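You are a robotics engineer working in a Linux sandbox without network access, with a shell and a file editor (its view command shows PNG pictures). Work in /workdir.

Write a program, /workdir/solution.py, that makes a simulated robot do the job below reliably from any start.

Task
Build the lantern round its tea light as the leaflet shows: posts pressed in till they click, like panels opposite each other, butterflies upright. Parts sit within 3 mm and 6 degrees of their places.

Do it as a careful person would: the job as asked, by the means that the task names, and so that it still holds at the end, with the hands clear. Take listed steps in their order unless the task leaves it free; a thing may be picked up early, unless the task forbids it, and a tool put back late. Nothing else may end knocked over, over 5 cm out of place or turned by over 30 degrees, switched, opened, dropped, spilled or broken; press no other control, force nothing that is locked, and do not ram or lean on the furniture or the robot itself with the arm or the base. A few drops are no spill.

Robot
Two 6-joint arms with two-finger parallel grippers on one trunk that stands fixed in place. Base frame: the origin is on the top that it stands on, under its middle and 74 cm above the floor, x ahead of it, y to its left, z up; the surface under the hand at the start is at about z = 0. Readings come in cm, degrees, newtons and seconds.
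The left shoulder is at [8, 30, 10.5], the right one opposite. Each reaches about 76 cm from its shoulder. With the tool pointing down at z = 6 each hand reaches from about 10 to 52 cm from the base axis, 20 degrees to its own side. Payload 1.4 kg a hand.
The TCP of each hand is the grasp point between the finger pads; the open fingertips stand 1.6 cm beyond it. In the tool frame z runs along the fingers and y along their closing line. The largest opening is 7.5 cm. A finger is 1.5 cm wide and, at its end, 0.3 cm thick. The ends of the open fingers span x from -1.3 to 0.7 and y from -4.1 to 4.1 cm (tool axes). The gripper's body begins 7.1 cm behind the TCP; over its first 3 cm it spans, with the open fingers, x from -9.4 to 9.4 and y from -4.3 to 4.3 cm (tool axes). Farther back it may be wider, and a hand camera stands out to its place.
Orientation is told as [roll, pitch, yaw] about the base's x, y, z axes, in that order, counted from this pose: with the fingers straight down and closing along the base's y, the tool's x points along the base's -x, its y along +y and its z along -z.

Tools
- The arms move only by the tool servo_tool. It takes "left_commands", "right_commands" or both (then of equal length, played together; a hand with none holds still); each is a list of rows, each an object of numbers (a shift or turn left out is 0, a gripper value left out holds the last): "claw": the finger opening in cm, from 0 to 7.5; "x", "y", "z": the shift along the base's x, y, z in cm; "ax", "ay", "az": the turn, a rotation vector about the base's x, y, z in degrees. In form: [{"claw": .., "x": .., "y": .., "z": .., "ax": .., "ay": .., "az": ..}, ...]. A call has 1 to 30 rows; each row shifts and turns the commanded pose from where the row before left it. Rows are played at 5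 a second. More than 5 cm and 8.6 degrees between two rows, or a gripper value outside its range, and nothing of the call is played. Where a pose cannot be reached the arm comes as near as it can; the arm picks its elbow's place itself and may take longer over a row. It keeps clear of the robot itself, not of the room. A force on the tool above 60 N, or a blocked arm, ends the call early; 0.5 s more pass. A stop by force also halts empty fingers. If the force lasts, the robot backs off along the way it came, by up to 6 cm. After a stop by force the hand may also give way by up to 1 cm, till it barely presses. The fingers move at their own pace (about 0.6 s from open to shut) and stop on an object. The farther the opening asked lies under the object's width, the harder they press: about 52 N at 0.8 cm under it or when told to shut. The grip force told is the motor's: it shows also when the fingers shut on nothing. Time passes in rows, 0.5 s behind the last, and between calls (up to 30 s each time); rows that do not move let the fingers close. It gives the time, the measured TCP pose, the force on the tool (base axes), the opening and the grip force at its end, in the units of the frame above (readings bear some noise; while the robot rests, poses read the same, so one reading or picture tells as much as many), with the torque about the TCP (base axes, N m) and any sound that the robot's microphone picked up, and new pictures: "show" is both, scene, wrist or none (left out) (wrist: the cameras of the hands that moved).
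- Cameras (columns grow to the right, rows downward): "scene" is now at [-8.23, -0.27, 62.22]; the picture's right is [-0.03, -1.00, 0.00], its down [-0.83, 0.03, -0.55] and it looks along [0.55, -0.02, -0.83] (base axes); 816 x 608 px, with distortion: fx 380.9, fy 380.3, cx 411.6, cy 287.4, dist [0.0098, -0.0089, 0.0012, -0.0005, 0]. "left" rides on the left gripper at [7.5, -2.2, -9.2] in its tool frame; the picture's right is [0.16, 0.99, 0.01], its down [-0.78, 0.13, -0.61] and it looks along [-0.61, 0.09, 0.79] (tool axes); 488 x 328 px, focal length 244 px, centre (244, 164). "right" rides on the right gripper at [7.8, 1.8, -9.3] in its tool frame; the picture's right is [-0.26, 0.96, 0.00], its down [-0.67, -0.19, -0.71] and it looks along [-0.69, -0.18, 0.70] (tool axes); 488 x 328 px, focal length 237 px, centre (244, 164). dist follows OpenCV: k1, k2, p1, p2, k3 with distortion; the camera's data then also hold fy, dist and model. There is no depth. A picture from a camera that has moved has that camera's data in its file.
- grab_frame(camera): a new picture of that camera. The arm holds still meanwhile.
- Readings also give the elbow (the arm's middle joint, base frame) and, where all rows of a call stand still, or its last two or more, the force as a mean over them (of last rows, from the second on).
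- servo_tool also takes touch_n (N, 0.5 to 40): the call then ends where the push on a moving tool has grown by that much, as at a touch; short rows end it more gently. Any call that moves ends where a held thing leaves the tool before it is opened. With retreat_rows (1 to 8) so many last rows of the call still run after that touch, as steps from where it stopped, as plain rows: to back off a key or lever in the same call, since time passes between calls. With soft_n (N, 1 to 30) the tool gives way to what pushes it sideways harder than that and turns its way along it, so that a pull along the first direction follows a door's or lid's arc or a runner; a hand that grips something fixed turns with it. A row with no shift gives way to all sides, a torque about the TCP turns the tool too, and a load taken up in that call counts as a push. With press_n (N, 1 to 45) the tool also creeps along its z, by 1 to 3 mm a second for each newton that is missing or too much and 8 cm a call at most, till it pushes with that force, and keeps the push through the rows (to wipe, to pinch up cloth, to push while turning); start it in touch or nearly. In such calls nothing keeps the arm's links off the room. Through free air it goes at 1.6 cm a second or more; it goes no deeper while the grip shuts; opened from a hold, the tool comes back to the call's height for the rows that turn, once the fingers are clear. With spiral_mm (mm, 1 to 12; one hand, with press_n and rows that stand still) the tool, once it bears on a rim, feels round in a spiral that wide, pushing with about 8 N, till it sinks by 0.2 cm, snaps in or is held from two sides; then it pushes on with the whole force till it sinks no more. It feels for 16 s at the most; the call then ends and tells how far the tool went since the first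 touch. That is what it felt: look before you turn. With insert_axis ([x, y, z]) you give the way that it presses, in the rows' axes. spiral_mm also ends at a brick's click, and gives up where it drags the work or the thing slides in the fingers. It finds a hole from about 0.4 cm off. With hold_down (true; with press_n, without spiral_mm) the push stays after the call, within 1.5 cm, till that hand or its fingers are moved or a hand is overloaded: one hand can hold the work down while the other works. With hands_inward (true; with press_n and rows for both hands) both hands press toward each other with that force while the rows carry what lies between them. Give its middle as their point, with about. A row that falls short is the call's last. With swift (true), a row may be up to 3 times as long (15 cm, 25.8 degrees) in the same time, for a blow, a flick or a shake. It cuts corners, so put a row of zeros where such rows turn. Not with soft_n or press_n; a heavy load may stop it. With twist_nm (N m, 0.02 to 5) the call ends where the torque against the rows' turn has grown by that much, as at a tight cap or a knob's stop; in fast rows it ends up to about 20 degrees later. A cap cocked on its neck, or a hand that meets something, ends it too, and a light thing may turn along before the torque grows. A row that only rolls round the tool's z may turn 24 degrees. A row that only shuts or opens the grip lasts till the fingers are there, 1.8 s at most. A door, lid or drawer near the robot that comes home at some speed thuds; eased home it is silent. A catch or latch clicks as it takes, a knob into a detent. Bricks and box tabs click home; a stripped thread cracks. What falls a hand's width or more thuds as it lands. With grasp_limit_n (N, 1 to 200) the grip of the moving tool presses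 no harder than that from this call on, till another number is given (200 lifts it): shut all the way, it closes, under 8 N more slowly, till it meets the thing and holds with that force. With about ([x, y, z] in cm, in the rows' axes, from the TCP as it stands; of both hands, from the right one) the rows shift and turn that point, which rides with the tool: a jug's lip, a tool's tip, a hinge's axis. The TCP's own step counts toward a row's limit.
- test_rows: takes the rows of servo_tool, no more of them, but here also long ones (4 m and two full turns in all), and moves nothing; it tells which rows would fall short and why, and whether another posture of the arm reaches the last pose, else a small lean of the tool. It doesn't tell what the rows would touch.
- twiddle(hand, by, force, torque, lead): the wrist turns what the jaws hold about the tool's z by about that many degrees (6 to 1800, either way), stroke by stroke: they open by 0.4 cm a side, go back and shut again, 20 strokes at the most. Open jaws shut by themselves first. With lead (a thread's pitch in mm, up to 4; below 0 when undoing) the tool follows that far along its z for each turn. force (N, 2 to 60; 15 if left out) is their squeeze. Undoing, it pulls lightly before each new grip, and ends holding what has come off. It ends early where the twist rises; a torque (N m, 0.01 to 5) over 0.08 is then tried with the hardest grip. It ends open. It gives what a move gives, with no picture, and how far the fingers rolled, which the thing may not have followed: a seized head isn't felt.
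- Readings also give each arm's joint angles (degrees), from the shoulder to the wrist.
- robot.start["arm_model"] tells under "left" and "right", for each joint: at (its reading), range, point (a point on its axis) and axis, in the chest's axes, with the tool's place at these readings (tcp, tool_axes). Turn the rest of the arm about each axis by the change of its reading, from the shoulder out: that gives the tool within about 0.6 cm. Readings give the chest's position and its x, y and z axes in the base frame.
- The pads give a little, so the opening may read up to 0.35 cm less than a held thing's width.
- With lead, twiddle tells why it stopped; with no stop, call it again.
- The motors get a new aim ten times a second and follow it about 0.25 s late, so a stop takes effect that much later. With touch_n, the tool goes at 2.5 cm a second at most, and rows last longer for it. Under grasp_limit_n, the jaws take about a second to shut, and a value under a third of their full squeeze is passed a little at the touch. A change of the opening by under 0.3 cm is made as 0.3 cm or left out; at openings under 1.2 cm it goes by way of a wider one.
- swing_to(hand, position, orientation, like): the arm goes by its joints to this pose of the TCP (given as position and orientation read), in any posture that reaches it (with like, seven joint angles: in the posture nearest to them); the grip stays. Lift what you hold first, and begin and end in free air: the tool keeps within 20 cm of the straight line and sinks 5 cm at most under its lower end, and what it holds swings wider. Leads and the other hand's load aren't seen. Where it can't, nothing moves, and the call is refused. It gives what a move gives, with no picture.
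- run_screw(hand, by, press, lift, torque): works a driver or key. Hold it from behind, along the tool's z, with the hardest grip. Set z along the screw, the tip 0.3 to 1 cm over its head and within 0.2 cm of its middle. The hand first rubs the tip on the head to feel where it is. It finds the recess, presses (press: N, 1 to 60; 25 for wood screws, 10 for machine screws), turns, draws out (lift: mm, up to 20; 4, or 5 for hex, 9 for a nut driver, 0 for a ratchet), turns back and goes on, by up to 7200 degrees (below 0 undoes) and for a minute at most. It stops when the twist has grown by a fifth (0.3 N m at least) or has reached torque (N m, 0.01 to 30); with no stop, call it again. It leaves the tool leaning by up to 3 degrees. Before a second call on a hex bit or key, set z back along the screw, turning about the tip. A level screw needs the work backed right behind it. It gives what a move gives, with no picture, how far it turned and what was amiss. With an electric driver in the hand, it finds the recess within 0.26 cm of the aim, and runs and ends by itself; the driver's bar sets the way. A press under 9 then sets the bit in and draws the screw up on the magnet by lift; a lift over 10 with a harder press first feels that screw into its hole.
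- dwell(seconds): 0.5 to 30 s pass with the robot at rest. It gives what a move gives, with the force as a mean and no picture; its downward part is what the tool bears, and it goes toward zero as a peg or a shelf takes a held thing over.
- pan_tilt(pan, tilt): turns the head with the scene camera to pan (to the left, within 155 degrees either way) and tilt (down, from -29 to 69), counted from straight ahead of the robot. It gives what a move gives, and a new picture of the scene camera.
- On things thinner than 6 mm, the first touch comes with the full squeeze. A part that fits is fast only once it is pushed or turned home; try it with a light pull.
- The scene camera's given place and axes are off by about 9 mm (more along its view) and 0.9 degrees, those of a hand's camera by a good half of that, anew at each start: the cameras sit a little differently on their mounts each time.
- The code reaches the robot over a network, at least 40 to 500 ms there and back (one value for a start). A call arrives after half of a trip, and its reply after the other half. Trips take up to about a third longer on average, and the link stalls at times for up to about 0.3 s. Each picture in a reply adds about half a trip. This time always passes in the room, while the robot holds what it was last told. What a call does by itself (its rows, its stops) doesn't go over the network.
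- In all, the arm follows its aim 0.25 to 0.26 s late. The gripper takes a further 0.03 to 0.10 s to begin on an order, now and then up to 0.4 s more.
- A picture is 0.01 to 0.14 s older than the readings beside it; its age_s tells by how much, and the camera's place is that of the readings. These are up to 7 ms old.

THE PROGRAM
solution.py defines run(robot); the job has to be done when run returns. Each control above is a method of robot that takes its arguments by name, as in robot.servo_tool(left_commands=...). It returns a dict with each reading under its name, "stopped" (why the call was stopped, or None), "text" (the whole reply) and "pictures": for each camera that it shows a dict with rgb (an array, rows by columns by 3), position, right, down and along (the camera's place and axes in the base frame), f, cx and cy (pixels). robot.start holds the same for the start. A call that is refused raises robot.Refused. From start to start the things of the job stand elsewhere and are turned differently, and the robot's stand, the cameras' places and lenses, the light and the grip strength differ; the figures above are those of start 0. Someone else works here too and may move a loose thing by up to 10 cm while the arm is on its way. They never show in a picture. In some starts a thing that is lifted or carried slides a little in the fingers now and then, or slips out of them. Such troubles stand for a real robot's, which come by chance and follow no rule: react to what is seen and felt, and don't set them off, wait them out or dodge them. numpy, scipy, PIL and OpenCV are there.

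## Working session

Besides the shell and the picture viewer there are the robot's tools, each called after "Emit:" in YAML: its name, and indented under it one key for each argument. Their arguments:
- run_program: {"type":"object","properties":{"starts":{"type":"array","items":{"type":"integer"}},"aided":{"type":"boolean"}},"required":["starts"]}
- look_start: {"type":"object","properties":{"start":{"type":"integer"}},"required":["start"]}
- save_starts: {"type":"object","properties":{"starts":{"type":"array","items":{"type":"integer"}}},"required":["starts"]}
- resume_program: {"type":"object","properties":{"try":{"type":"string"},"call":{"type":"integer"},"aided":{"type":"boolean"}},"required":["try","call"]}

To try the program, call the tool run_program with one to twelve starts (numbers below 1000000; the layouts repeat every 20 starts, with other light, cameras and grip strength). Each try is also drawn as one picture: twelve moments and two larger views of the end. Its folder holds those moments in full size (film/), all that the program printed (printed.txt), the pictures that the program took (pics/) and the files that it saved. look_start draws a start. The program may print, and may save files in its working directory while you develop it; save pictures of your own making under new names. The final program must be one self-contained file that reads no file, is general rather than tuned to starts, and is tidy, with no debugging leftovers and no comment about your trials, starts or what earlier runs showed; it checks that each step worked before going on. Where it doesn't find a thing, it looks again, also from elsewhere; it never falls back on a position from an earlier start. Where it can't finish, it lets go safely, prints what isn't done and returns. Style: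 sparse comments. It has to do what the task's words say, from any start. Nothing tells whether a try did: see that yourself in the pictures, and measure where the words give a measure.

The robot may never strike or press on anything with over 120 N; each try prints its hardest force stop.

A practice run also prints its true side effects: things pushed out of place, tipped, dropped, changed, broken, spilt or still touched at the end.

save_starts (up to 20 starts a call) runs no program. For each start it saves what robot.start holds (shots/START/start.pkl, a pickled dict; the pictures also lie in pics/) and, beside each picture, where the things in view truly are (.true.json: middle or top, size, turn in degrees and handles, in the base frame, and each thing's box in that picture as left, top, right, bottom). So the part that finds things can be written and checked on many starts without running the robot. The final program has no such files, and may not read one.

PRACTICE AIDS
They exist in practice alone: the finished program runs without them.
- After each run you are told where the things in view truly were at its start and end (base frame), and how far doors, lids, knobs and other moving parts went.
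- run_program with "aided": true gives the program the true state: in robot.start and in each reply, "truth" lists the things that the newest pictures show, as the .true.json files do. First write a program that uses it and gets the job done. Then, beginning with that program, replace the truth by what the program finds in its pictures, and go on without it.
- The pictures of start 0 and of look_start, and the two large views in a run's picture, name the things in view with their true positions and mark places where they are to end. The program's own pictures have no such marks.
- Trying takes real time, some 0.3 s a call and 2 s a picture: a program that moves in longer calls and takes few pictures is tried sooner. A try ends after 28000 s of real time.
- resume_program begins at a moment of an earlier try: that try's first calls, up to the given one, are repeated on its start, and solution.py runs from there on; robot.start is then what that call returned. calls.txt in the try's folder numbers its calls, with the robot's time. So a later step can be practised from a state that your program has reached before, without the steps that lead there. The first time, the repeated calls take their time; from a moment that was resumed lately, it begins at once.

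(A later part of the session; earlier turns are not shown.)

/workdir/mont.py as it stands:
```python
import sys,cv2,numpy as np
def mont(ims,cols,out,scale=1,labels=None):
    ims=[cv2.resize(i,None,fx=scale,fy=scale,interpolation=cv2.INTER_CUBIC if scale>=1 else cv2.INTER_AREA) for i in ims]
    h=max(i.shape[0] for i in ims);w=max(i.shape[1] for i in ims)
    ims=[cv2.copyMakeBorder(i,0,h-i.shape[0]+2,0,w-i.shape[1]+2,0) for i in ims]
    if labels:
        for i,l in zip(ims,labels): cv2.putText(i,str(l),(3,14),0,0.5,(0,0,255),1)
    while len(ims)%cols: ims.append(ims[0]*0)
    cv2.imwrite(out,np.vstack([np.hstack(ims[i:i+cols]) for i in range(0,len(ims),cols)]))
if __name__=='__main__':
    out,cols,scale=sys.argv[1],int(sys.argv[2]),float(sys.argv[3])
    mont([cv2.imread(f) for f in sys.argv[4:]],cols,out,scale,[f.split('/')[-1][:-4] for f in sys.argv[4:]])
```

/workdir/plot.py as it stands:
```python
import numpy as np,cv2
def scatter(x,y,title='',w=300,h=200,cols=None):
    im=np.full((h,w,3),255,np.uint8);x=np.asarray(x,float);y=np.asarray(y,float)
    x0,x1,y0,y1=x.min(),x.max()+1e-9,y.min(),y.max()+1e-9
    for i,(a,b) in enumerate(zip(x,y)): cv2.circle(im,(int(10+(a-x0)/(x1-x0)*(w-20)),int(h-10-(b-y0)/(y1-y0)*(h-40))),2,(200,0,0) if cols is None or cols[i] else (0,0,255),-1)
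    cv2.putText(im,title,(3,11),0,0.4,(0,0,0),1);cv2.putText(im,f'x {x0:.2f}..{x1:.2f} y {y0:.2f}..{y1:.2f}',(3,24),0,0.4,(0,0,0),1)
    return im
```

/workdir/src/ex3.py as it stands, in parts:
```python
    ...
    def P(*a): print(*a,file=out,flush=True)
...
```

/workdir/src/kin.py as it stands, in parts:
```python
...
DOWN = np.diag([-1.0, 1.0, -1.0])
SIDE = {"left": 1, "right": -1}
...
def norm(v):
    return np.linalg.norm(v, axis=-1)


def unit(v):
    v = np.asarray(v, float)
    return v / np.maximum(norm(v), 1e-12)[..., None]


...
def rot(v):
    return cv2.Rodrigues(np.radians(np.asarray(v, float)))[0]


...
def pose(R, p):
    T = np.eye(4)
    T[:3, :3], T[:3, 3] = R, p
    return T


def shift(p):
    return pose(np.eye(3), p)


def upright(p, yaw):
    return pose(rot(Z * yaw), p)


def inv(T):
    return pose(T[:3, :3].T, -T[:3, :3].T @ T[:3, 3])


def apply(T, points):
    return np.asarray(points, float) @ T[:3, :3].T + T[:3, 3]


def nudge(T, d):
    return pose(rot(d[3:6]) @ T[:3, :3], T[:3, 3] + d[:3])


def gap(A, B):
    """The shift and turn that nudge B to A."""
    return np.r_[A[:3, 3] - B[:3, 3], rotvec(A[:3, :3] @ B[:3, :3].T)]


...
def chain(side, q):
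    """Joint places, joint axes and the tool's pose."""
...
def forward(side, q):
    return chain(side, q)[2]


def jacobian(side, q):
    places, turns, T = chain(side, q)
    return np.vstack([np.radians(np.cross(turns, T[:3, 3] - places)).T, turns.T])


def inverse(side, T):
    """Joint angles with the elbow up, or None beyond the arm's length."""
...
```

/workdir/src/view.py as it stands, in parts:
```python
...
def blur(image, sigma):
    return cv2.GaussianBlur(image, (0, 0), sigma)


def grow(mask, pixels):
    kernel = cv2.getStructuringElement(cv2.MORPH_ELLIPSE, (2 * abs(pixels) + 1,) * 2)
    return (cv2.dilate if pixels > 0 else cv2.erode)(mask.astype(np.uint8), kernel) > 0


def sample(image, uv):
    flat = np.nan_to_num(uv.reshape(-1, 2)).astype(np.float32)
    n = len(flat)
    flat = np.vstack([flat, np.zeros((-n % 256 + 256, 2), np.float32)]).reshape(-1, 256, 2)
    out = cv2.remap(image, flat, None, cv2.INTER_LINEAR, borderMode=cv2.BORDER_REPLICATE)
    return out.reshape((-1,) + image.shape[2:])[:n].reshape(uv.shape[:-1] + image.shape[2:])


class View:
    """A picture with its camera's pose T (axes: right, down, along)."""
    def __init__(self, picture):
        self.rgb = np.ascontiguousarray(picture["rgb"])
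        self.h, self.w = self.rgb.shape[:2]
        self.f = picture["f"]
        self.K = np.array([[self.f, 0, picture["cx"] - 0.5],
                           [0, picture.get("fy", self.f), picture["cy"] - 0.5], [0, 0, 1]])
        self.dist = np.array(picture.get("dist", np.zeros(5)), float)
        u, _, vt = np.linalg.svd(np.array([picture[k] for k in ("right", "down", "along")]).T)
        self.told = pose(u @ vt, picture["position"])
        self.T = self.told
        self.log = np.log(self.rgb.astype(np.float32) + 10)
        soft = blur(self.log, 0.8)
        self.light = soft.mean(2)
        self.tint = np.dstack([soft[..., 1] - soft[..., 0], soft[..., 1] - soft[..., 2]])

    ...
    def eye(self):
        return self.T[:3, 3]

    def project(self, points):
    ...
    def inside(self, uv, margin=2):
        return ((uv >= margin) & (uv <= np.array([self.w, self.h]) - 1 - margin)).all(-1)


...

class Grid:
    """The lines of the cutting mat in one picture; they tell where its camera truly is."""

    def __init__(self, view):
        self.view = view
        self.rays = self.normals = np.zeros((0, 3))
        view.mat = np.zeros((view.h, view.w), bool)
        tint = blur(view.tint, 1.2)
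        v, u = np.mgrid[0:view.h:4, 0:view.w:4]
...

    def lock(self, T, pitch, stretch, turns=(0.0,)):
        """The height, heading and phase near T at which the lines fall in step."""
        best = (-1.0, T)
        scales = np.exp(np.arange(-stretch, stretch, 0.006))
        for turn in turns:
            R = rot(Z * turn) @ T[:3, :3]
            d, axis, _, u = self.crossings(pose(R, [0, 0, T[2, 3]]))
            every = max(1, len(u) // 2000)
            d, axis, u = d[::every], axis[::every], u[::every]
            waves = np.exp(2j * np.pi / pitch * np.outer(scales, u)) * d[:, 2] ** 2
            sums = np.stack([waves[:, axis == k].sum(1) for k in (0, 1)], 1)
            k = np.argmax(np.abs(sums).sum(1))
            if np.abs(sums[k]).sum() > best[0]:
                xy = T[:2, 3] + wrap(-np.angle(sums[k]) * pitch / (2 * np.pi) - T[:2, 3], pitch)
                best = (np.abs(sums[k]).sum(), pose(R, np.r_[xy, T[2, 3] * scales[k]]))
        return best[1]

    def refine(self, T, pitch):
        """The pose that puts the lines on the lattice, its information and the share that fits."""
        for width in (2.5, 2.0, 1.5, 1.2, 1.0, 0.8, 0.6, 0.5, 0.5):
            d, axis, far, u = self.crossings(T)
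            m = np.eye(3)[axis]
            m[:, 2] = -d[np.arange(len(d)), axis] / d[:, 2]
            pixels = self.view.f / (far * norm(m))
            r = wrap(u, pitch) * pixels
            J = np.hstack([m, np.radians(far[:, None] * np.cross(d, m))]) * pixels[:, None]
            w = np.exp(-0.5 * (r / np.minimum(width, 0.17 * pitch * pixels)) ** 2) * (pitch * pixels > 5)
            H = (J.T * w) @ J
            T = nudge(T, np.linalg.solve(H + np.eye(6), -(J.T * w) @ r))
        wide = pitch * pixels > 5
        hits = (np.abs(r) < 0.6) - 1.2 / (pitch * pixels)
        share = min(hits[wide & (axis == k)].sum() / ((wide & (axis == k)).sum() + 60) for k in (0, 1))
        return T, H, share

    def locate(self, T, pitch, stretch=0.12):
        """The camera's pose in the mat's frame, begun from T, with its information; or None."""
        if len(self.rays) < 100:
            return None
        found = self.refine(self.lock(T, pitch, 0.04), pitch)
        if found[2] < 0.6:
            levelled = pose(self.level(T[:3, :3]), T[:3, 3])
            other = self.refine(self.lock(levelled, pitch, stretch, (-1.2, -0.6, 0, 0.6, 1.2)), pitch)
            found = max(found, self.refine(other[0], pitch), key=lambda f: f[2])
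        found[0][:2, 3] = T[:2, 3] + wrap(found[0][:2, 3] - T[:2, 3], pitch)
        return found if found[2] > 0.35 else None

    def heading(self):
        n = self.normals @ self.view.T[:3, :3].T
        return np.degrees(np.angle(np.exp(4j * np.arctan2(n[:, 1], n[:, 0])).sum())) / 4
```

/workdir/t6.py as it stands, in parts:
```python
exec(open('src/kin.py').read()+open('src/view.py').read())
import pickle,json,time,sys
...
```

View /workdir/v/a.png

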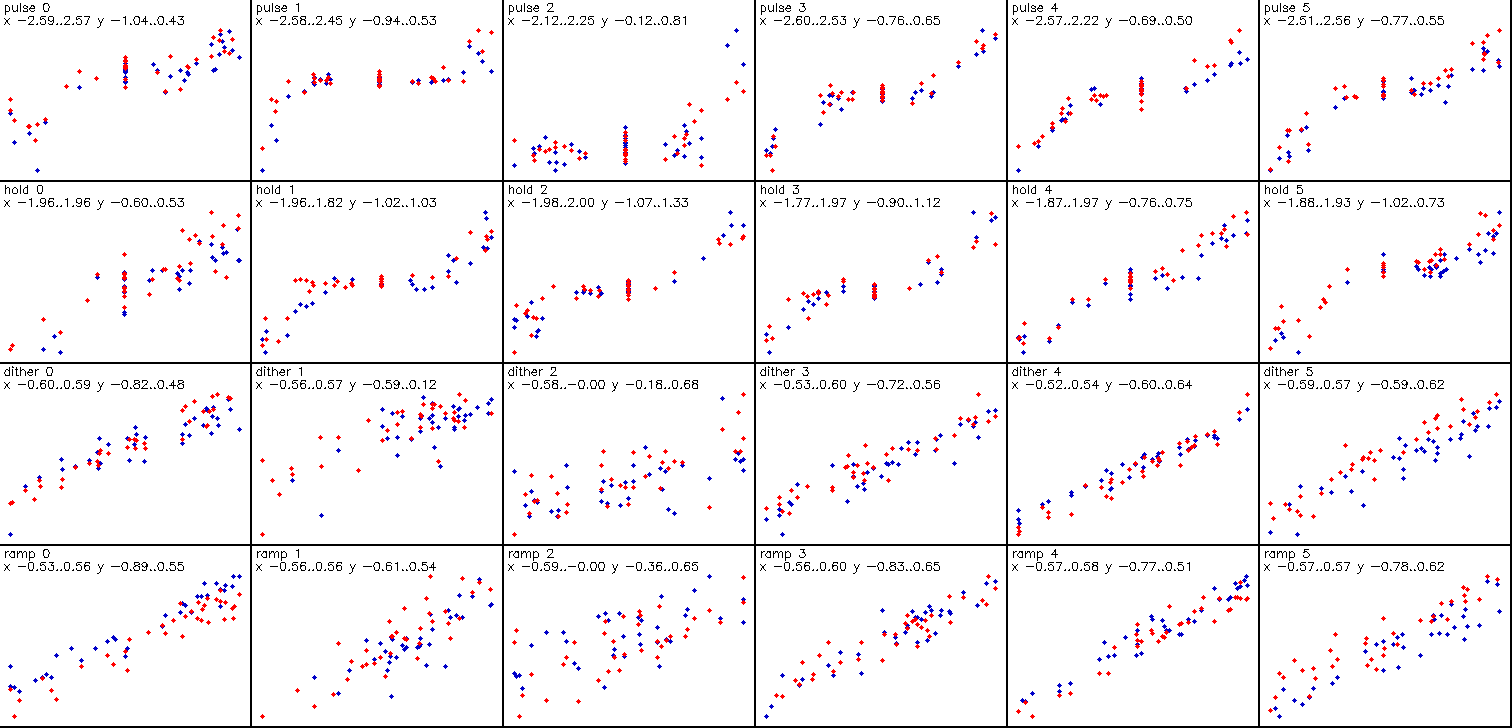

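```bash
cd /workdir; cat > src/calib.py <<'E'
# ---------------------------------------------------------------- where an arm truly is


def read_pose(reply, hand):
    R = Rotation.from_euler("xyz", reply[hand + "_orientation"], degrees=True).as_matrix()
    return pose(R @ DOWN, reply[hand + "_position"])


def carry(arm):
    """How a small shift and turn look from a point that lies arm away."""
    A = np.eye(6)
    A[:3, 3:] = np.radians(np.cross(np.eye(3), arm)).T
    return A


class Calibration:
    """Joint offsets, camera mount, stand and wrist sag, filtered from the hand camera's true poses."""

    SPREAD = np.r_[1.5, 0.6, 0.7, 3, 3, 3, [0.6] * 3, [0.4] * 3, 2, 2, 1, 0.3, 0.6, 1.5, 0.02, 0.02]
    PLAY = np.array([0.18, 0.05, 0.03, 0.03, 0.1, 0.1])
    SLOP = np.array([0.1, 0.05, 0.05, 0.1, 0.1, 0.08])

    def __init__(self, side, mount):
        self.side, self.told_mount = side, mount
        self.x = np.r_[np.zeros(16), -0.9, 0, 0.02, 0.02]
        self.P = np.diag(self.SPREAD ** 2)
        self.play = np.zeros(6)
        self.local = (np.zeros(6), np.zeros(6))
        self.fixes = 0

    @property
    def mount(self):
        return nudge(self.told_mount, self.x[6:12])

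    @property
    def stand(self):
        return pose(rot(self.x[15:18]), self.x[12:15])

    def moved(self, dq):
        self.play = np.clip(self.play - dq, -self.PLAY, self.PLAY)

    def levers(self, q):
        places, turns, T = chain(self.side, q)
        return (turns * np.cross(apply(T, [-3, 0, -11]) - places, -Z)).sum(1)[3:5]

    def offsets(self, q, local=True):
        d = self.x[:6] + self.play
        d[3:5] += self.x[18:] * self.levers(q)
        return d + local * self.local[1] * np.exp(-(norm(q - self.local[0]) / 40) ** 2)

    def tool(self, q, local=True):
        return self.stand @ forward(self.side, q + self.offsets(q, local))

    def joints(self, T):
        q = inverse(self.side, inv(self.stand) @ T)
        return None if q is None else q - self.offsets(q - self.x[:6])

    def camera(self, q):
        """The camera's pose and how it changes with the unknowns."""
        tool = self.tool(q, False)
        T = tool @ self.mount
        J = np.zeros((6, 20))
        J[:, :6] = (carry(T[:3, 3] - tool[:3, 3]) @ np.kron(np.eye(2), self.stand[:3, :3])
                    @ jacobian(self.side, q + self.offsets(q, False)))
        J[:, 6:12] = np.kron(np.eye(2), tool[:3, :3])
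        J[:, 12:18] = carry(T[:3, 3] - self.x[12:15])
        J[:, 18:] = J[:, 3:5] * self.levers(q)
        return T, J

    def place(self, view, q, mat):
        """Gives the view its true pose and learns from it; tells whether the grid was read."""
        T, J = self.camera(q)
        slop = (J[:, :6] * self.SLOP ** 2) @ J[:, :6].T + np.eye(6) * 0.025 ** 2
        grid, found = Grid(view), None
        leans = [(0, 0)] + [(a, b) for a in (-4, 4) for b in (-4, 4)] * (self.fixes < 3)
        for a, b in leans:
            found = grid.locate(inv(mat) @ nudge(T, np.r_[0, 0, 0, a, b, 0]))
            if found is not None:
                break
        view.located = False
        if found is not None:
            turn = np.kron(np.eye(2), mat[:3, :3])
            seen, noise = mat @ found[0], turn @ np.linalg.inv(found[1] + np.eye(6)) @ turn.T
            e = gap(seen, T)
            view.located = e @ np.linalg.solve(J @ self.P @ J.T + slop + noise, e) < 150
        if view.located:
            before = self.x.copy()
            doubt = max(1.0, e @ np.linalg.solve(J @ self.P @ J.T + slop + noise, e) / 10) ** 2
            doubt *= 1 if norm(q - self.local[0]) > 10 else 30
            for _ in range(3):
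                gain = self.P @ J.T @ np.linalg.inv(J @ self.P @ J.T + doubt * (slop + noise))
                self.x = before + gain @ (gap(seen, T) + J @ (self.x - before))
                T, J = self.camera(q)
            keep = np.eye(20) - gain @ J
            self.P = keep @ self.P @ keep.T + doubt * gain @ (slop + noise) @ gain.T
            T = nudge(T, slop @ np.linalg.solve(slop + noise, gap(seen, T)))
            true = inverse(self.side, inv(self.stand) @ T @ inv(self.mount))
            if true is not None:
                self.local = (q.copy(), true - q - self.offsets(q, False))
            self.fixes += 1
        view.tool = self.tool(q)
        view.T = view.tool @ self.mount
        return view.located


E
python3 - <<'E'
s=open('src/view.py').read()
s=s.replace("def lock(self, T, pitch, stretch","def lock(self, T, stretch").replace("def refine(self, T, pitch)","def refine(self, T)").replace("def locate(self, T, pitch, stretch=0.12)","def locate(self, T)")
s=s.replace("self.refine(self.lock(T, pitch, 0.04), pitch)","self.refine(self.lock(T, 0.04))").replace("self.lock(levelled, pitch, stretch, (-1.2, -0.6, 0, 0.6, 1.2)), pitch)","self.lock(levelled, 0.16, (-1.2, -0.6, 0, 0.6, 1.2)))").replace("self.refine(other[0], pitch)","self.refine(other[0])")
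s=s.replace("pitch","PITCH").replace("class Grid:","PITCH = 2.0\n\n\nclass Grid:")
open('src/view.py','w').write(s)
E
cat > t11.py <<'E'
exec(''.join(open(f'src/{n}.py').read() for n in ('kin','view','calib')))
import pickle,time
np.set_printoptions(linewidth=200,suppress=True,precision=2)
V={}
for s in (0,3,7,17):
    L=pickle.load(open(f'runs/004_start{s}/log.pkl','rb'))
    d=L[0][2]
    v=View(d['pictures']['scene']);g=Grid(v)
    M=upright([0,0,0],g.heading());v.T=M@g.locate(inv(M)@v.T)[0]
    V[s,'scene']=[dict(pic=d['pictures']['scene'],T=v.T,truth=d['truth'])]
    C={h:Calibration(SIDE[h],inv(read_pose(d,h))@View(d['pictures'][h]).told) for h in SIDE}
    Q={h:inverse(SIDE[h],read_pose(d,h)) for h in SIDE}
    E={h:[] for h in SIDE}
    for h,qc,r in L[1:-1]:
        q=inverse(SIDE[h],read_pose(r,h));C[h].moved(q-Q[h]);Q[h]=q
        if not r.get('pictures'): continue
        v=View(r['pictures'][h]);T0=C[h].tool(q)
        ok=C[h].place(v,q,M)
        E[h].append(norm(gap(v.tool,T0)[:3]) if ok else -1)
        if ok: V.setdefault((s,h),[]).append(dict(pic=r['pictures'][h],T=v.T,open=r[h+'_opening']))
    for h in SIDE:
        print(s,h,np.array(E[h]),'\n   ',C[h].x[6:12],np.sqrt(np.diag(C[h].P))[6:12],C[h].x[18:]*100)
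        for o in V[s,h]: o['mount']=C[h].mount;o['told']=C[h].told_mount
pickle.dump(V,open('v/V.pkl','wb'))
E
time python3 t11.py
```

```text
0 left [1.7  0.41 0.17 0.33 0.03 0.14 0.03 0.04 0.05 0.09 0.09 0.03 0.04 0.02 0.08 0.09 0.08 0.06 0.01 0.06 0.13 0.09 0.07 0.08 0.09] 
    [-0.02 -0.1   0.08 -0.12 -0.06  0.06] [0.02 0.08 0.04 0.03 0.03 0.39] [5.12 4.78]
0 right [0.94 1.3  0.41 0.05 0.07 0.04 0.06 0.02 0.09 0.06 0.02 0.06 0.05 0.1  0.06 0.02 0.06 0.02 0.04 0.06 0.1  0.03 0.05 0.04 0.04] 
    [-1.07 -0.35  0.36  0.38  0.    0.11] [0.02 0.08 0.05 0.03 0.04 0.39] [3.41 5.69]
3 left [0.94 0.29 0.13 0.61 0.07 0.04 0.02 0.04 0.01 0.06 0.02 0.02 0.02 0.03 0.03 0.06 0.04 0.04 0.04 0.06 0.13 0.04 0.07 0.02 0.05] 
    [ 0.1   0.08 -0.69  0.04  0.13 -0.01] [0.02 0.09 0.05 0.03 0.03 0.39] [3.98 3.81]
3 right [0.75 0.29 0.18 0.57 0.13 0.21 0.03 0.07 0.11 0.05 0.02 0.03 0.04 0.02 0.07 0.04 0.02 0.05 0.05 0.05 0.01 0.07 0.05 0.05 0.06] 
    [-0.29  0.49 -0.69  0.45  0.68 -0.12] [0.02 0.08 0.04 0.03 0.03 0.39] [3.73 5.73]
7 left [0.76 0.56 0.52 0.17 0.5  0.45 0.14 0.13 0.09 0.02 0.09 0.03 0.04 0.05 0.1  0.1  0.05 0.05 0.05 0.05 0.11 0.05 0.03 0.02 0.06] 
    [-0.29 -0.23 -0.04  0.23  0.26  0.02] [0.02 0.08 0.06 0.03 0.03 0.39] [2.93 5.28]
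7 right [1.35 0.71 0.19 0.3  0.33 0.05 0.16 0.17 0.32 0.06 0.09 0.05 0.05 0.01 0.14 0.11 0.07 0.04 0.06 0.13 0.07 0.1  0.07 0.11 0.08] 
    [-0.36  0.24  0.76 -0.08 -0.41  0.  ] [0.02 0.08 0.04 0.03 0.04 0.39] [2.67 6.14]
17 left [0.5  0.12 0.62 0.15 0.29 0.04 0.07 0.07 0.06 0.05 0.06 0.05 0.04 0.05 0.04 0.02 0.07 0.07 0.01 0.06 0.02 0.04 0.07 0.05 0.01] 
    [ 0.32 -0.39  0.1  -0.43  0.02  0.06] [0.02 0.09 0.05 0.03 0.03 0.39] [2.52 3.68]
17 right [ 0.76  0.51  0.59  0.18  0.44  0.42  0.4   0.24  0.57 -1.    0.87  0.38  0.15  0.31 -1.    0.39  0.21  0.39  0.31 -1.    0.4   0.09 -1.    0.34 -1.  ] 
    [-0.12 -0.25  0.09  0.25 -0.02 -0.06] [0.03 0.09 0.1  0.07 0.07 0.39] [1.76 2.63]
real	0m8.231s
user	0m7.982s
sys	0m0.347s
```

```bash
cd /workdir; cat > lib.py <<'E'
exec(''.join(open(f'/workdir/src/{n}.py').read() for n in ('kin','view','calib')))
import pickle,time,json,glob,os,sys
from mont import mont
from plot import scatter
np.set_printoptions(linewidth=200,suppress=True,precision=2)
def mk(o):
    v=View(o['pic']);v.T=o['T']
    if 'mount' in o: v.tool=o['T']@inv(o['mount'])
    return v
def crop(v,c,hw,hh,k,segs=(),pts=(),gain=1.0,cols=None):
    M=np.array([[k,0,(hw-c[0])*k],[0,k,(hh-c[1])*k]],float)
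    im=cv2.warpAffine(np.clip(v.rgb[...,::-1]*gain,0,255).astype(np.uint8),M,(int(2*hw*k),int(2*hh*k)),flags=cv2.INTER_CUBIC)
    f=lambda uv:tuple(np.clip((M@np.r_[uv,1])*16,-1e6,1e6).astype(int).tolist())
    for s in segs:
        a,b=v.project(np.array(s));cv2.line(im,f(a),f(b),(0,0,255),1,cv2.LINE_AA,4)
    for p in pts: cv2.circle(im,f(p),16,(0,255,255),-1,cv2.LINE_AA,4)
    return im
E
cat > t12.py <<'E'
from lib import *
V=pickle.load(open('v/V.pkl','rb'))
ims=[]
for key,ks in (((0,'right'),(7,8,9)),((3,'right'),(7,8,11)),((17,'left'),(7,8,9))):
    for k in ks:
        o=V[key][k];v=mk(o);w=o['open']/2
        pts=v.project(apply(v.tool,[[x,y,z] for x in (-1,0,1) for y in (w,-w) for z in (1.6,0,-2)]))
        c=v.project(apply(v.tool,[0,0,-0.5]))
        ims.append(crop(v,c,100 if w>3 else 50,45,4,pts=pts,gain=1.8))
cv2.imwrite('v/a.png',np.vstack([np.hstack(ims[i:i+3]) for i in (0,3,6)]))
E
python3 t12.py
```

```text
(no output)
```

View /workdir/v/a.png

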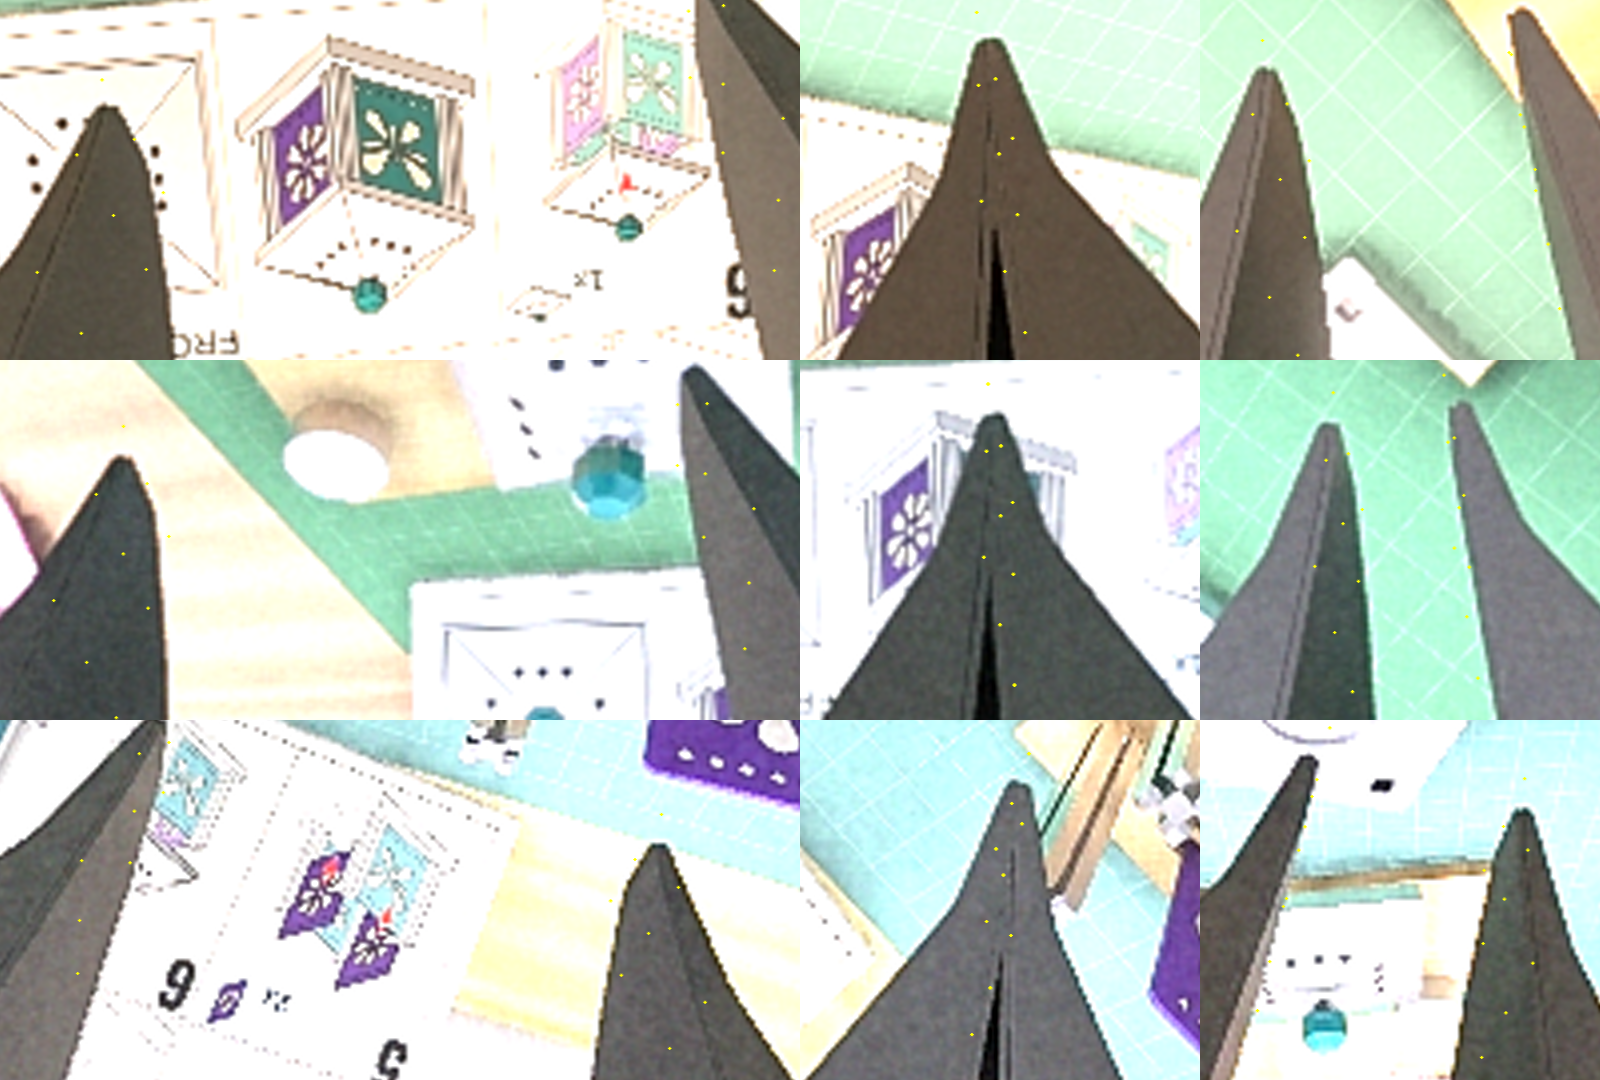

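```bash
cd /workdir; cat > src/fit.py <<'E'
# ---------------------------------------------------------------- fitting edge models

CORNERS = np.array([[1.0, 1, 0], [-1, 1, 0], [-1, -1, 0], [1, -1, 0]])


def outline(points, sign=1):
    """Edges round a face, each as: one end, the other end, a point on its brighter side."""
    a = np.asarray(points, float)
    b = np.roll(a, -1, 0)
    return np.stack([a, b, (a + b) / 2 + sign * 0.1 * unit(a.mean(0) - (a + b) / 2)], 1)


def circle(radius, z, count=16):
    a = np.arange(count) * 2 * np.pi / count
    return np.stack([radius * np.cos(a), radius * np.sin(a), np.full(count, z)], 1)


def behind(eye, points, boxes):
    """Which points a box (its pose, its half sizes) hides from the eye."""
    hidden = np.zeros(len(points), bool)
    for T, half in boxes:
        e, p = apply(inv(T), eye), apply(inv(T), points)
        d = np.where(np.abs(p - e) < 1e-9, 1e-9, p - e)
        a, b = (-np.asarray(half) - e) / d, (np.asarray(half) - e) / d
        enter, leave = np.minimum(a, b).max(1), np.maximum(a, b).min(1)
        hidden |= (enter < leave) & (enter < 0.998) & (leave > 0)
    return hidden


class Sight:
    """The edges of a model (a function of its parameters) as one view should show them."""

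    def __init__(self, view, edges, image, boxes=None, contrast=6.0, masked=True):
        self.view, self.edges, self.image = view, edges, image
        self.boxes, self.contrast, self.masked = boxes, contrast, masked

    def points(self, x):
        edges = self.edges(x)[self.edge]
        return edges[:, 0] + self.along[:, None] * (edges[:, 1] - edges[:, 0])

    def lay(self, x):
        view = self.view
        ends = view.project(self.edges(x))
        counts = np.clip(np.round(norm(ends[:, 1] - ends[:, 0]) / 2.0 - 0.5), 1, 40).astype(int)
        self.edge = np.repeat(np.arange(len(ends)), counts)
        self.along = np.concatenate([(np.arange(n) + 1) / (n + 1) for n in counts])
        normal = unit(ends[:, 1] - ends[:, 0])[:, ::-1] * [1, -1]
        normal *= np.where(((ends[:, 2] - ends[:, 0]) * normal).sum(1) < 0, -1, 1)[:, None]
        points = self.points(x)
        uv = view.project(points)
        keep = view.inside(uv, 3) & ((points - view.eye) @ view.T[:3, 2] > 1)
        if self.masked:
            keep &= sample(view.hand, uv) < 0.5
        if self.boxes:
            keep &= ~behind(view.eye, points, self.boxes(x))
        self.edge, self.along, self.uv = self.edge[keep], self.along[keep], uv[keep]
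        self.normal = normal[self.edge]

    def slopes(self, uv, normal):
        d = sample(self.image, uv + 0.7 * normal) - sample(self.image, uv - 0.7 * normal)
        return d if self.image.ndim == 2 else norm(d)

    def support(self, x):
        s = self.slopes(self.view.project(self.points(x)), self.normal)
        return s / (np.abs(s) + 2 * self.contrast)

    def match(self, x, reach):
        self.lay(x)
        steps = np.arange(-np.ceil(2 * reach) - 1, np.ceil(2 * reach) + 2) / 2
        normal = self.normal[:, None]
        s = self.slopes(self.uv[:, None] + steps[:, None] * normal, normal)
        before, here, after = s[:, :-2], s[:, 1:-1], s[:, 2:]
        peaks = (here >= before) & (here > after) & (here > self.contrast)
        score = peaks * np.sqrt(np.abs(here)) * np.exp(-0.5 * (steps[1:-1] / reach) ** 2)
        at = np.arange(len(s)), np.argmax(score, 1)
        fine = 0.25 * (after - before)[at] / np.maximum((2 * here - before - after)[at], 1e-6)
        self.found = self.uv + (steps[1:-1][at[1]] + np.clip(fine, -0.5, 0.5))[:, None] * self.normal
        self.weight = peaks[at] * np.abs(here[at]) / (np.abs(here[at]) + self.contrast)

    def misses(self, x):
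        return ((self.view.project(self.points(x)) - self.found) * self.normal).sum(1)


class Fit:
    """Draws a model's edges onto those in the pictures; x is held to its start by the given spread."""

    def __init__(self, sights, x, spread, reaches=(5, 3, 2, 1.5), prior=None):
        x = np.array(x, float)
        prior = x.copy() if prior is None else np.asarray(prior, float)
        n = len(x)
        hold = np.r_[spread, [0.4] * len(sights)] ** -2.0
        bleed = np.zeros(len(sights))
        for reach in reaches:
            rows, misses = [], []
            for k, s in enumerate(sights):
                s.match(x, reach)
                r = s.misses(x)
                J = np.zeros((len(r), len(hold)))
                for i in range(n):
                    J[:, i] = (s.misses(x + 1e-3 * np.eye(n)[i]) - r) / 1e-3
                J[:, n + k] = s.image.ndim == 2
                rows.append(J)
                misses.append(r)
            J, r0 = np.vstack(rows), np.concatenate(misses)
            weight = np.concatenate([s.weight for s in sights])
            step = np.r_[np.zeros(n), bleed]
            for width in (0.8, 0.6, 0.45, 0.35):
                r = r0 + J @ step
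                w = 3 * weight / (1 + (r / (width * reach)) ** 2) ** 2
                H = (J.T * w) @ J + np.diag(hold)
                step -= np.linalg.solve(H, (J.T * w) @ r + hold * (step + np.r_[x - prior, 0 * bleed]))
            x, bleed = x + step[:n], step[n:]
        good = (weight > 0) & (np.abs(r0 + J @ step) < 0.8)
        for s, part in zip(sights, np.split(good, np.cumsum([len(m) for m in misses]))):
            s.good = part
        self.x, self.doubt = x, np.sqrt(np.diag(np.linalg.inv(H)))[:n]
        self.count, self.share = int(good.sum()), good.sum() / (len(good) + 3)


E
sed -i "s/'kin','view','calib'/'kin','view','calib','fit'/" lib.py
python3 - <<'E'
s=open('/workdir/src/view.py').read()
s=s.replace("""        self.light = soft.mean(2)
""","""        self.colour = blur(self.rgb.astype(np.float32), 0.6)
        self.pale = self.colour @ np.float32([0.55, 0, 0.45])
        self.hand = np.zeros((self.h, self.w), np.float32)
        self.light = soft.mean(2)
""")
open('/workdir/src/view.py','w').write(s)
E
cat > t13.py <<'E'
from lib import *
V=pickle.load(open('v/V.pkl','rb'))
keys=[k for k in V if k[1]!='scene' and k!=(17,'right')]
g0=np.array([0.4,0.18, 0.6,0.7,-1.6, 1.0,2.6, -0.8, -2.0, 0.0])
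def finger(g,w):
    o=[]
    for s in (1,-1):
        A,B,C,A0,D,E=np.array([[g[0],g[1],1.6],[g[2],g[3],g[4]],[g[5],g[6],-5],[g[0],0,1.6],[g[7],0,1.6],[g[8],g[9],-3]])*[1,s,1]+[0,s*w/2,0]
        L=[[A,B,A+Y*s],[B,C,B+Y*s],[A0,A,A+Z]]
        if w>2.5: L+=[[D*0.9+E*0.1,E,D-Y*s]]
        o+=L
    return np.array(o)
S=[]
for i,k in enumerate(keys):
    for o in V[k][1:19]:
        v=View(o['pic']);v.T=np.eye(4)
        S.append(Sight(v,lambda x,o=o,i=i:apply(inv(nudge(o['mount'],np.r_[x[10+4*i:13+4*i],0,0,0]))@pose(rot(Z*x[13+4*i]),[-4.4,0,0])@shift([4.4,0,0]),finger(x[:10],o['open'])),v.colour.mean(2)))
f=Fit(S,np.r_[g0,np.zeros(4*len(keys))],np.r_[[1]*10,[0.005,0.005,0.01,0.5]*len(keys)],(8,6,4,3,2,1.5,1.5))
np.set_printoptions(precision=3)
print(f.x[:10],f.doubt[:10],f.share);print(f.x[10:].reshape(-1,4))
print([np.concatenate([s.good[s.edge==e] for s in S if s.edge.max()==7]).mean().round(2) for e in range(8)])
ims=[crop(s.view,[244,200],200,128,2,s.edges(f.x)[:,:2],gain=1.5) for s in (S[18],S[38],S[54],S[58])]
mont(ims,2,'v/a.png')
E
time python3 t13.py
```

```text
[ 0.51   0.264  0.587  0.734 -1.238  0.591  2.313 -0.446 -4.461  0.212] [0.004 0.003 0.004 0.003 0.008 0.004 0.003 0.011 0.013 0.003] 0.8630239520958084
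[[-0.001 -0.001  0.02  -0.16 ]
 [-0.027 -0.006 -0.043  0.456]
 [-0.002  0.001  0.025 -0.001]
 [-0.007 -0.011 -0.014 -0.239]
 [ 0.009 -0.008  0.064 -0.032]
 [ 0.007 -0.002 -0.019 -0.026]
 [ 0.021 -0.001  0.055 -0.118]]
[np.float64(0.94), np.float64(0.93), np.float64(0.49), np.float64(0.91), np.float64(0.98), np.float64(0.94), np.float64(0.47), np.float64(0.87)]
real	0m6.427s
user	0m6.871s
sys	0m1.005s
```

View /workdir/v/a.png

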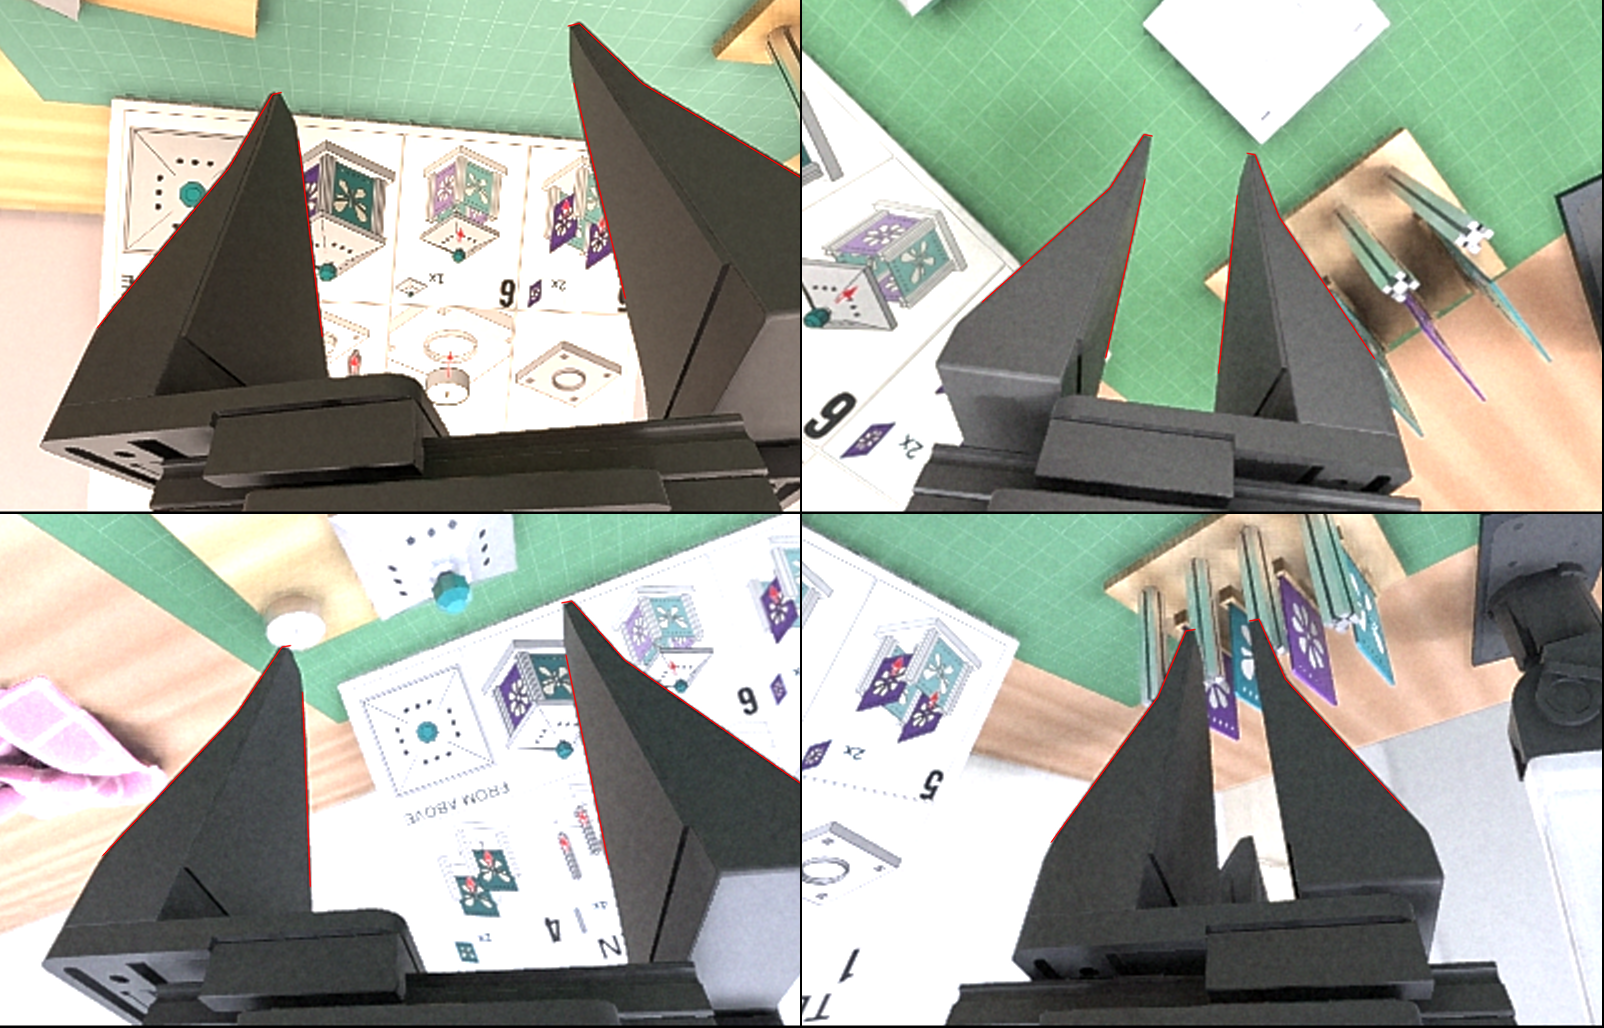

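```bash
cd /workdir; python3 - <<'E'
s=open('src/calib.py').read()
s=s.replace('''class Calibration:''','''def finger_edges(opening):
    edges = []
    for s in (1, -1):
        tip, knee, root, nail, heel, back = np.array(
            [[0.51, 0.28, 1.53], [0.587, 0.734, -1.24], [0.59, 2.313, -5], [0.51, 0, 1.53],
             [-0.85, 0.02, 1.14], [-4.46, 0.21, -3]]) * [1, s, 1] + Y * s * opening / 2
        edges += [[tip, knee, tip + Y * s], [knee, root, knee + Y * s], [nail, tip, tip + Z]]
        edges += [[heel, back, heel - Y * s]] * (opening > 2.5)
    return np.array(edges)


def hand_mask(view, opening):
    mask = np.zeros((view.h, view.w), np.uint8)
    blade = np.array([[0.55, 0, 1.6], [0.55, 0.3, 1.6], [-0.5, 0, 1.6], [0.6, 0.75, -1.2], [-7.5, 0.4, -7], [0.6, 0, -7]])
    heel = np.array([[0.6, 0.75, -1.2], [0.6, 2.4, -5], [0.7, 2.7, -7.2], [0.6, 0, -7], [0.6, 0, -1.2]])
    parts = [part * [1, s, 1] + Y * s * opening / 2 for part in (blade, heel) for s in (1, -1)]
    for part in parts + [[[0.9, y, z] for y in (-6.5, 6.5) for z in (-6.7, -12)]]:
        cv2.fillConvexPoly(mask, cv2.convexHull(view.project(apply(view.tool, part)).round().astype(np.int32)), 1)
    return grow(mask, 2).astype(np.float32)


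class Calibration:''')
s=s.replace('''    def moved(self''','''    def see_fingers(self, view, opening):
        """Learns the camera's mount from the fingers' outline; tells whether it was seen."""
        kept, view.T = view.T, np.eye(4)
        grey = view.colour.mean(2)
        x = self.x[6:12].copy()

        def edges(m):
            return apply(inv(nudge(self.told_mount, m)), finger_edges(opening))

        rough = Sight(view, edges, blur(np.minimum(grey, 115), 2.0), masked=False)
        rough.lay(x)
        steps = np.mgrid[-10:11, -10:11, -10:11].reshape(3, -1).T * 0.17
        uv = view.project(rough.points(x)[::2] - (steps @ self.told_mount[:3, :3])[:, None])
        x[:3] += steps[np.argmax(rough.slopes(uv, rough.normal[::2]).sum(1))]
        fit = Fit([Sight(view, lambda m: edges(np.r_[m, x[3:]]), grey, masked=False)], x[:3], [1] * 3, (4, 2))
        fit = Fit([Sight(view, edges, grey, masked=False)], np.r_[fit.x, x[3:]], [1] * 6, (2, 1.5, 1.5))
        view.T = kept
        if fit.share < 0.7:
            return False
        gain = self.P[:, 6:12] @ np.linalg.inv(self.P[6:12, 6:12] + 4 * fit.cover + np.eye(6) * 0.03 ** 2)
        self.x += gain @ (fit.x - self.x[6:12])
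        self.P -= gain @ self.P[6:12]
        return True

    def moved(self''')
s=s.replace("-0.9, 0, 0.02, 0.02]","-0.9, 0, 0.035, 0.05]").replace("1.5, 0.02, 0.02]","1.5, 0.012, 0.012]")
open('src/calib.py','w').write(s)
s=open('src/fit.py').read()
s=s.replace("self.x, self.doubt = x, np.sqrt(np.diag(np.linalg.inv(H)))[:n]","self.x, self.cover = x, np.linalg.inv(H)[:n, :n]")
open('src/fit.py','w').write(s)
s=open('t11.py').read()
s="from lib import *\n"+s.split('\n',1)[1]
s=s.replace("v=View(r['pictures'][h]);T0","v=View(r['pictures'][h])\n        if len(E[h])<3: print(s,h,C[h].see_fingers(v,r[h+'_opening']),C[h].x[6:12]) if len(E[h])==0 else C[h].see_fingers(v,r[h+'_opening'])\n        T0")
open('t11.py','w').write(s)
E
python3 t11.py; cat > t14.py <<'E'
from lib import *
V=pickle.load(open('v/V.pkl','rb'))
def base_edges(x):
    cx,cy,yaw,half,h,pitch,sock=x
    e=[outline(CORNERS*half+Z*h)]+[outline(CORNERS*sock+c*pitch+Z*h,-1) for c in CORNERS]
    return apply(upright([cx,cy,0],yaw),np.vstack(e))
for s in (0,3,7,17):
  tb=V[s,'scene'][0]['truth'][0]
  for h in ('scene','left','right'):
    vs=[mk(o) for o in V[s,h][(0 if h=='scene' else 5):]]
    if h!='scene':
      for v,o in zip(vs,V[s,h][5:]): v.hand=hand_mask(v,o['open'])
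    x=np.r_[tb['centre'][:2],tb['yaw'],5,1.4,3.7,0.38]
    S=[Sight(v,base_edges,blur(v.pale,1.5)) for v in vs[:8]]
    for t in S:t.lay(x)
    c=[np.r_[a,b,0,0,0,0,0] for a in np.arange(-3,3,.3) for b in np.arange(-3,3,.3)]
    x=x+max(c,key=lambda d:sum(t.support(x+d).sum() for t in S))
    f=Fit([Sight(v,base_edges,v.pale) for v in vs],x,[1,1,5,.3,.3,.3,.1],(6,4,3,2,1.5))
    print(s,h,(f.x[:3]-np.r_[tb['centre'][:2],tb['yaw']]),f.x[3:].round(3),(f.x[3:]/f.x[3]*5).round(3),round(f.share,2),tb['size'])
    for o in V[s,h]: o['W']=upright([f.x[0],f.x[1],0],f.x[2])@inv(upright([*tb['centre'][:2],tb['foot_top_z'][0]],tb['yaw']));o['k']=f.x[3]/5
pickle.dump(V,open('v/V.pkl','wb'))
E
python3 t14.py
```

```text
0 left True [-0.03 -0.12  0.11 -0.18 -0.05  0.02]
0 right True [-1.08 -0.43  0.29  0.34 -0.09 -0.28]
0 left [1.78 0.76 0.06 0.08 0.05 0.07 0.03 0.04 0.05 0.08 0.08 0.03 0.04 0.02 0.08 0.1  0.08 0.06 0.01 0.06 0.13 0.09 0.08 0.09 0.09] 
    [-0.01 -0.1   0.1  -0.13 -0.05  0.1 ] [0.01 0.03 0.03 0.03 0.03 0.16] [4.86 5.68]
0 right [1.03 0.6  0.06 0.04 0.05 0.03 0.06 0.08 0.03 0.05 0.04 0.03 0.05 0.08 0.04 0.02 0.04 0.02 0.05 0.05 0.07 0.02 0.03 0.05 0.04] 
    [-1.07 -0.42  0.33  0.38 -0.   -0.21] [0.01 0.03 0.03 0.03 0.03 0.15] [3.69 5.87]
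3 left True [ 0.1   0.08 -0.65  0.06  0.07 -0.02]
3 right True [-0.24  0.46 -0.74  0.28  0.34 -0.12]
3 left [0.68 0.26 0.08 0.08 0.01 0.05 0.02 0.04 0.   0.06 0.03 0.02 0.02 0.03 0.03 0.06 0.04 0.03 0.03 0.05 0.12 0.04 0.07 0.02 0.05] 
    [ 0.1   0.07 -0.67  0.04  0.14 -0.06] [0.01 0.04 0.03 0.03 0.03 0.19] [4.22 5.21]
3 right [0.31 0.51 0.07 0.02 0.04 0.04 0.04 0.04 0.11 0.04 0.04 0.02 0.02 0.03 0.06 0.04 0.02 0.04 0.05 0.04 0.01 0.05 0.06 0.05 0.06] 
    [-0.3   0.54 -0.7   0.45  0.69  0.16] [0.01 0.03 0.03 0.03 0.03 0.16] [3.92 6.09]
7 left True [-0.29 -0.25  0.09  0.2   0.13 -0.07]
7 right True [-0.35  0.27  0.66 -0.06 -0.31  0.09]
7 left [0.94 0.55 0.09 0.12 0.07 0.36 0.14 0.09 0.09 0.05 0.07 0.03 0.05 0.04 0.1  0.1  0.06 0.06 0.04 0.05 0.12 0.05 0.04 0.03 0.05] 
    [-0.29 -0.25  0.07  0.21  0.27 -0.07] [0.01 0.03 0.03 0.03 0.03 0.17] [3.77 6.15]
7 right [1.78 0.21 0.11 0.15 0.05 0.03 0.04 0.15 0.12 0.06 0.08 0.06 0.04 0.02 0.12 0.08 0.06 0.04 0.05 0.11 0.07 0.09 0.07 0.1  0.08] 
    [-0.36  0.26  0.73 -0.08 -0.41  0.13] [0.01 0.04 0.03 0.03 0.03 0.18] [3.32 6.4 ]
17 left True [ 0.34 -0.36  0.18 -0.34  0.02  0.16]
17 right True [ 0.1   0.71 -0.27  0.35 -0.06 -0.08]
17 left [0.31 0.74 0.12 0.07 0.04 0.04 0.05 0.06 0.05 0.03 0.05 0.05 0.03 0.05 0.04 0.02 0.08 0.08 0.01 0.06 0.02 0.04 0.07 0.05 0.  ] 
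    [ 0.33 -0.39  0.16 -0.43  0.04  0.07] [0.01 0.04 0.03 0.03 0.03 0.19] [3.45 5.3 ]
17 right [0.73 0.26 0.05 0.09 0.05 0.04 0.06 0.02 0.06 0.03 0.05 0.03 0.01 0.03 0.03 0.04 0.03 0.04 0.02 0.02 0.04 0.01 0.04 0.05 0.04] 
    [ 0.12  0.69 -0.27  0.33 -0.02 -0.11] [0.01 0.04 0.03 0.03 0.03 0.18] [3.61 5.89]
0 scene [-1.34  1.73  0.54] [5.   1.39 3.63 0.38] [5.   1.39 3.63 0.38] 0.98 [9.9, 9.9, 1.9]
0 left [-1.44 -0.24  0.57] [4.98 1.4  3.62 0.38] [5.   1.41 3.64 0.39] 0.99 [9.9, 9.9, 1.9]
0 right [ 0.54 -0.37  0.55] [4.97 1.4  3.62 0.4 ] [5.   1.41 3.64 0.4 ] 1.0 [9.9, 9.9, 1.9]
3 scene [-1.24 -0.05 -1.36] [5.08 1.4  3.68 0.36] [5.   1.38 3.63 0.35] 0.97 [10.0, 10.0, 1.9]
3 left [-1.26 -0.04 -1.4 ] [5.01 1.43 3.65 0.4 ] [5.   1.42 3.64 0.4 ] 0.98 [10.0, 10.0, 1.9]
3 right [ 0.69  0.37 -1.39] [5.03 1.42 3.66 0.4 ] [5.   1.41 3.64 0.4 ] 0.99 [10.0, 10.0, 1.9]
7 scene [-0.92 -1.02 -0.35] [4.9  1.38 3.56 0.37] [5.   1.41 3.63 0.37] 0.97 [9.7, 9.7, 1.9]
7 left [-0.9  -1.03 -0.34] [4.87 1.37 3.54 0.37] [5.   1.41 3.63 0.38] 1.0 [9.7, 9.7, 1.9]
7 right [ 1.07 -1.31 -0.4 ] [4.87 1.37 3.54 0.38] [5.   1.41 3.63 0.39] 1.0 [9.7, 9.7, 1.9]
17 scene [ 0.07 -0.21  1.07] [5.19 1.43 3.77 0.39] [5.   1.37 3.63 0.37] 0.98 [10.3, 10.3, 2.0]
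17 left [ 0.05 -0.2   1.09] [5.17 1.46 3.76 0.41] [5.   1.41 3.64 0.4 ] 0.99 [10.3, 10.3, 2.0]
17 right [ 0.04 -0.21  1.07] [5.16 1.46 3.76 0.41] [5.   1.41 3.65 0.4 ] 1.0 [10.3, 10.3, 2.0]
```

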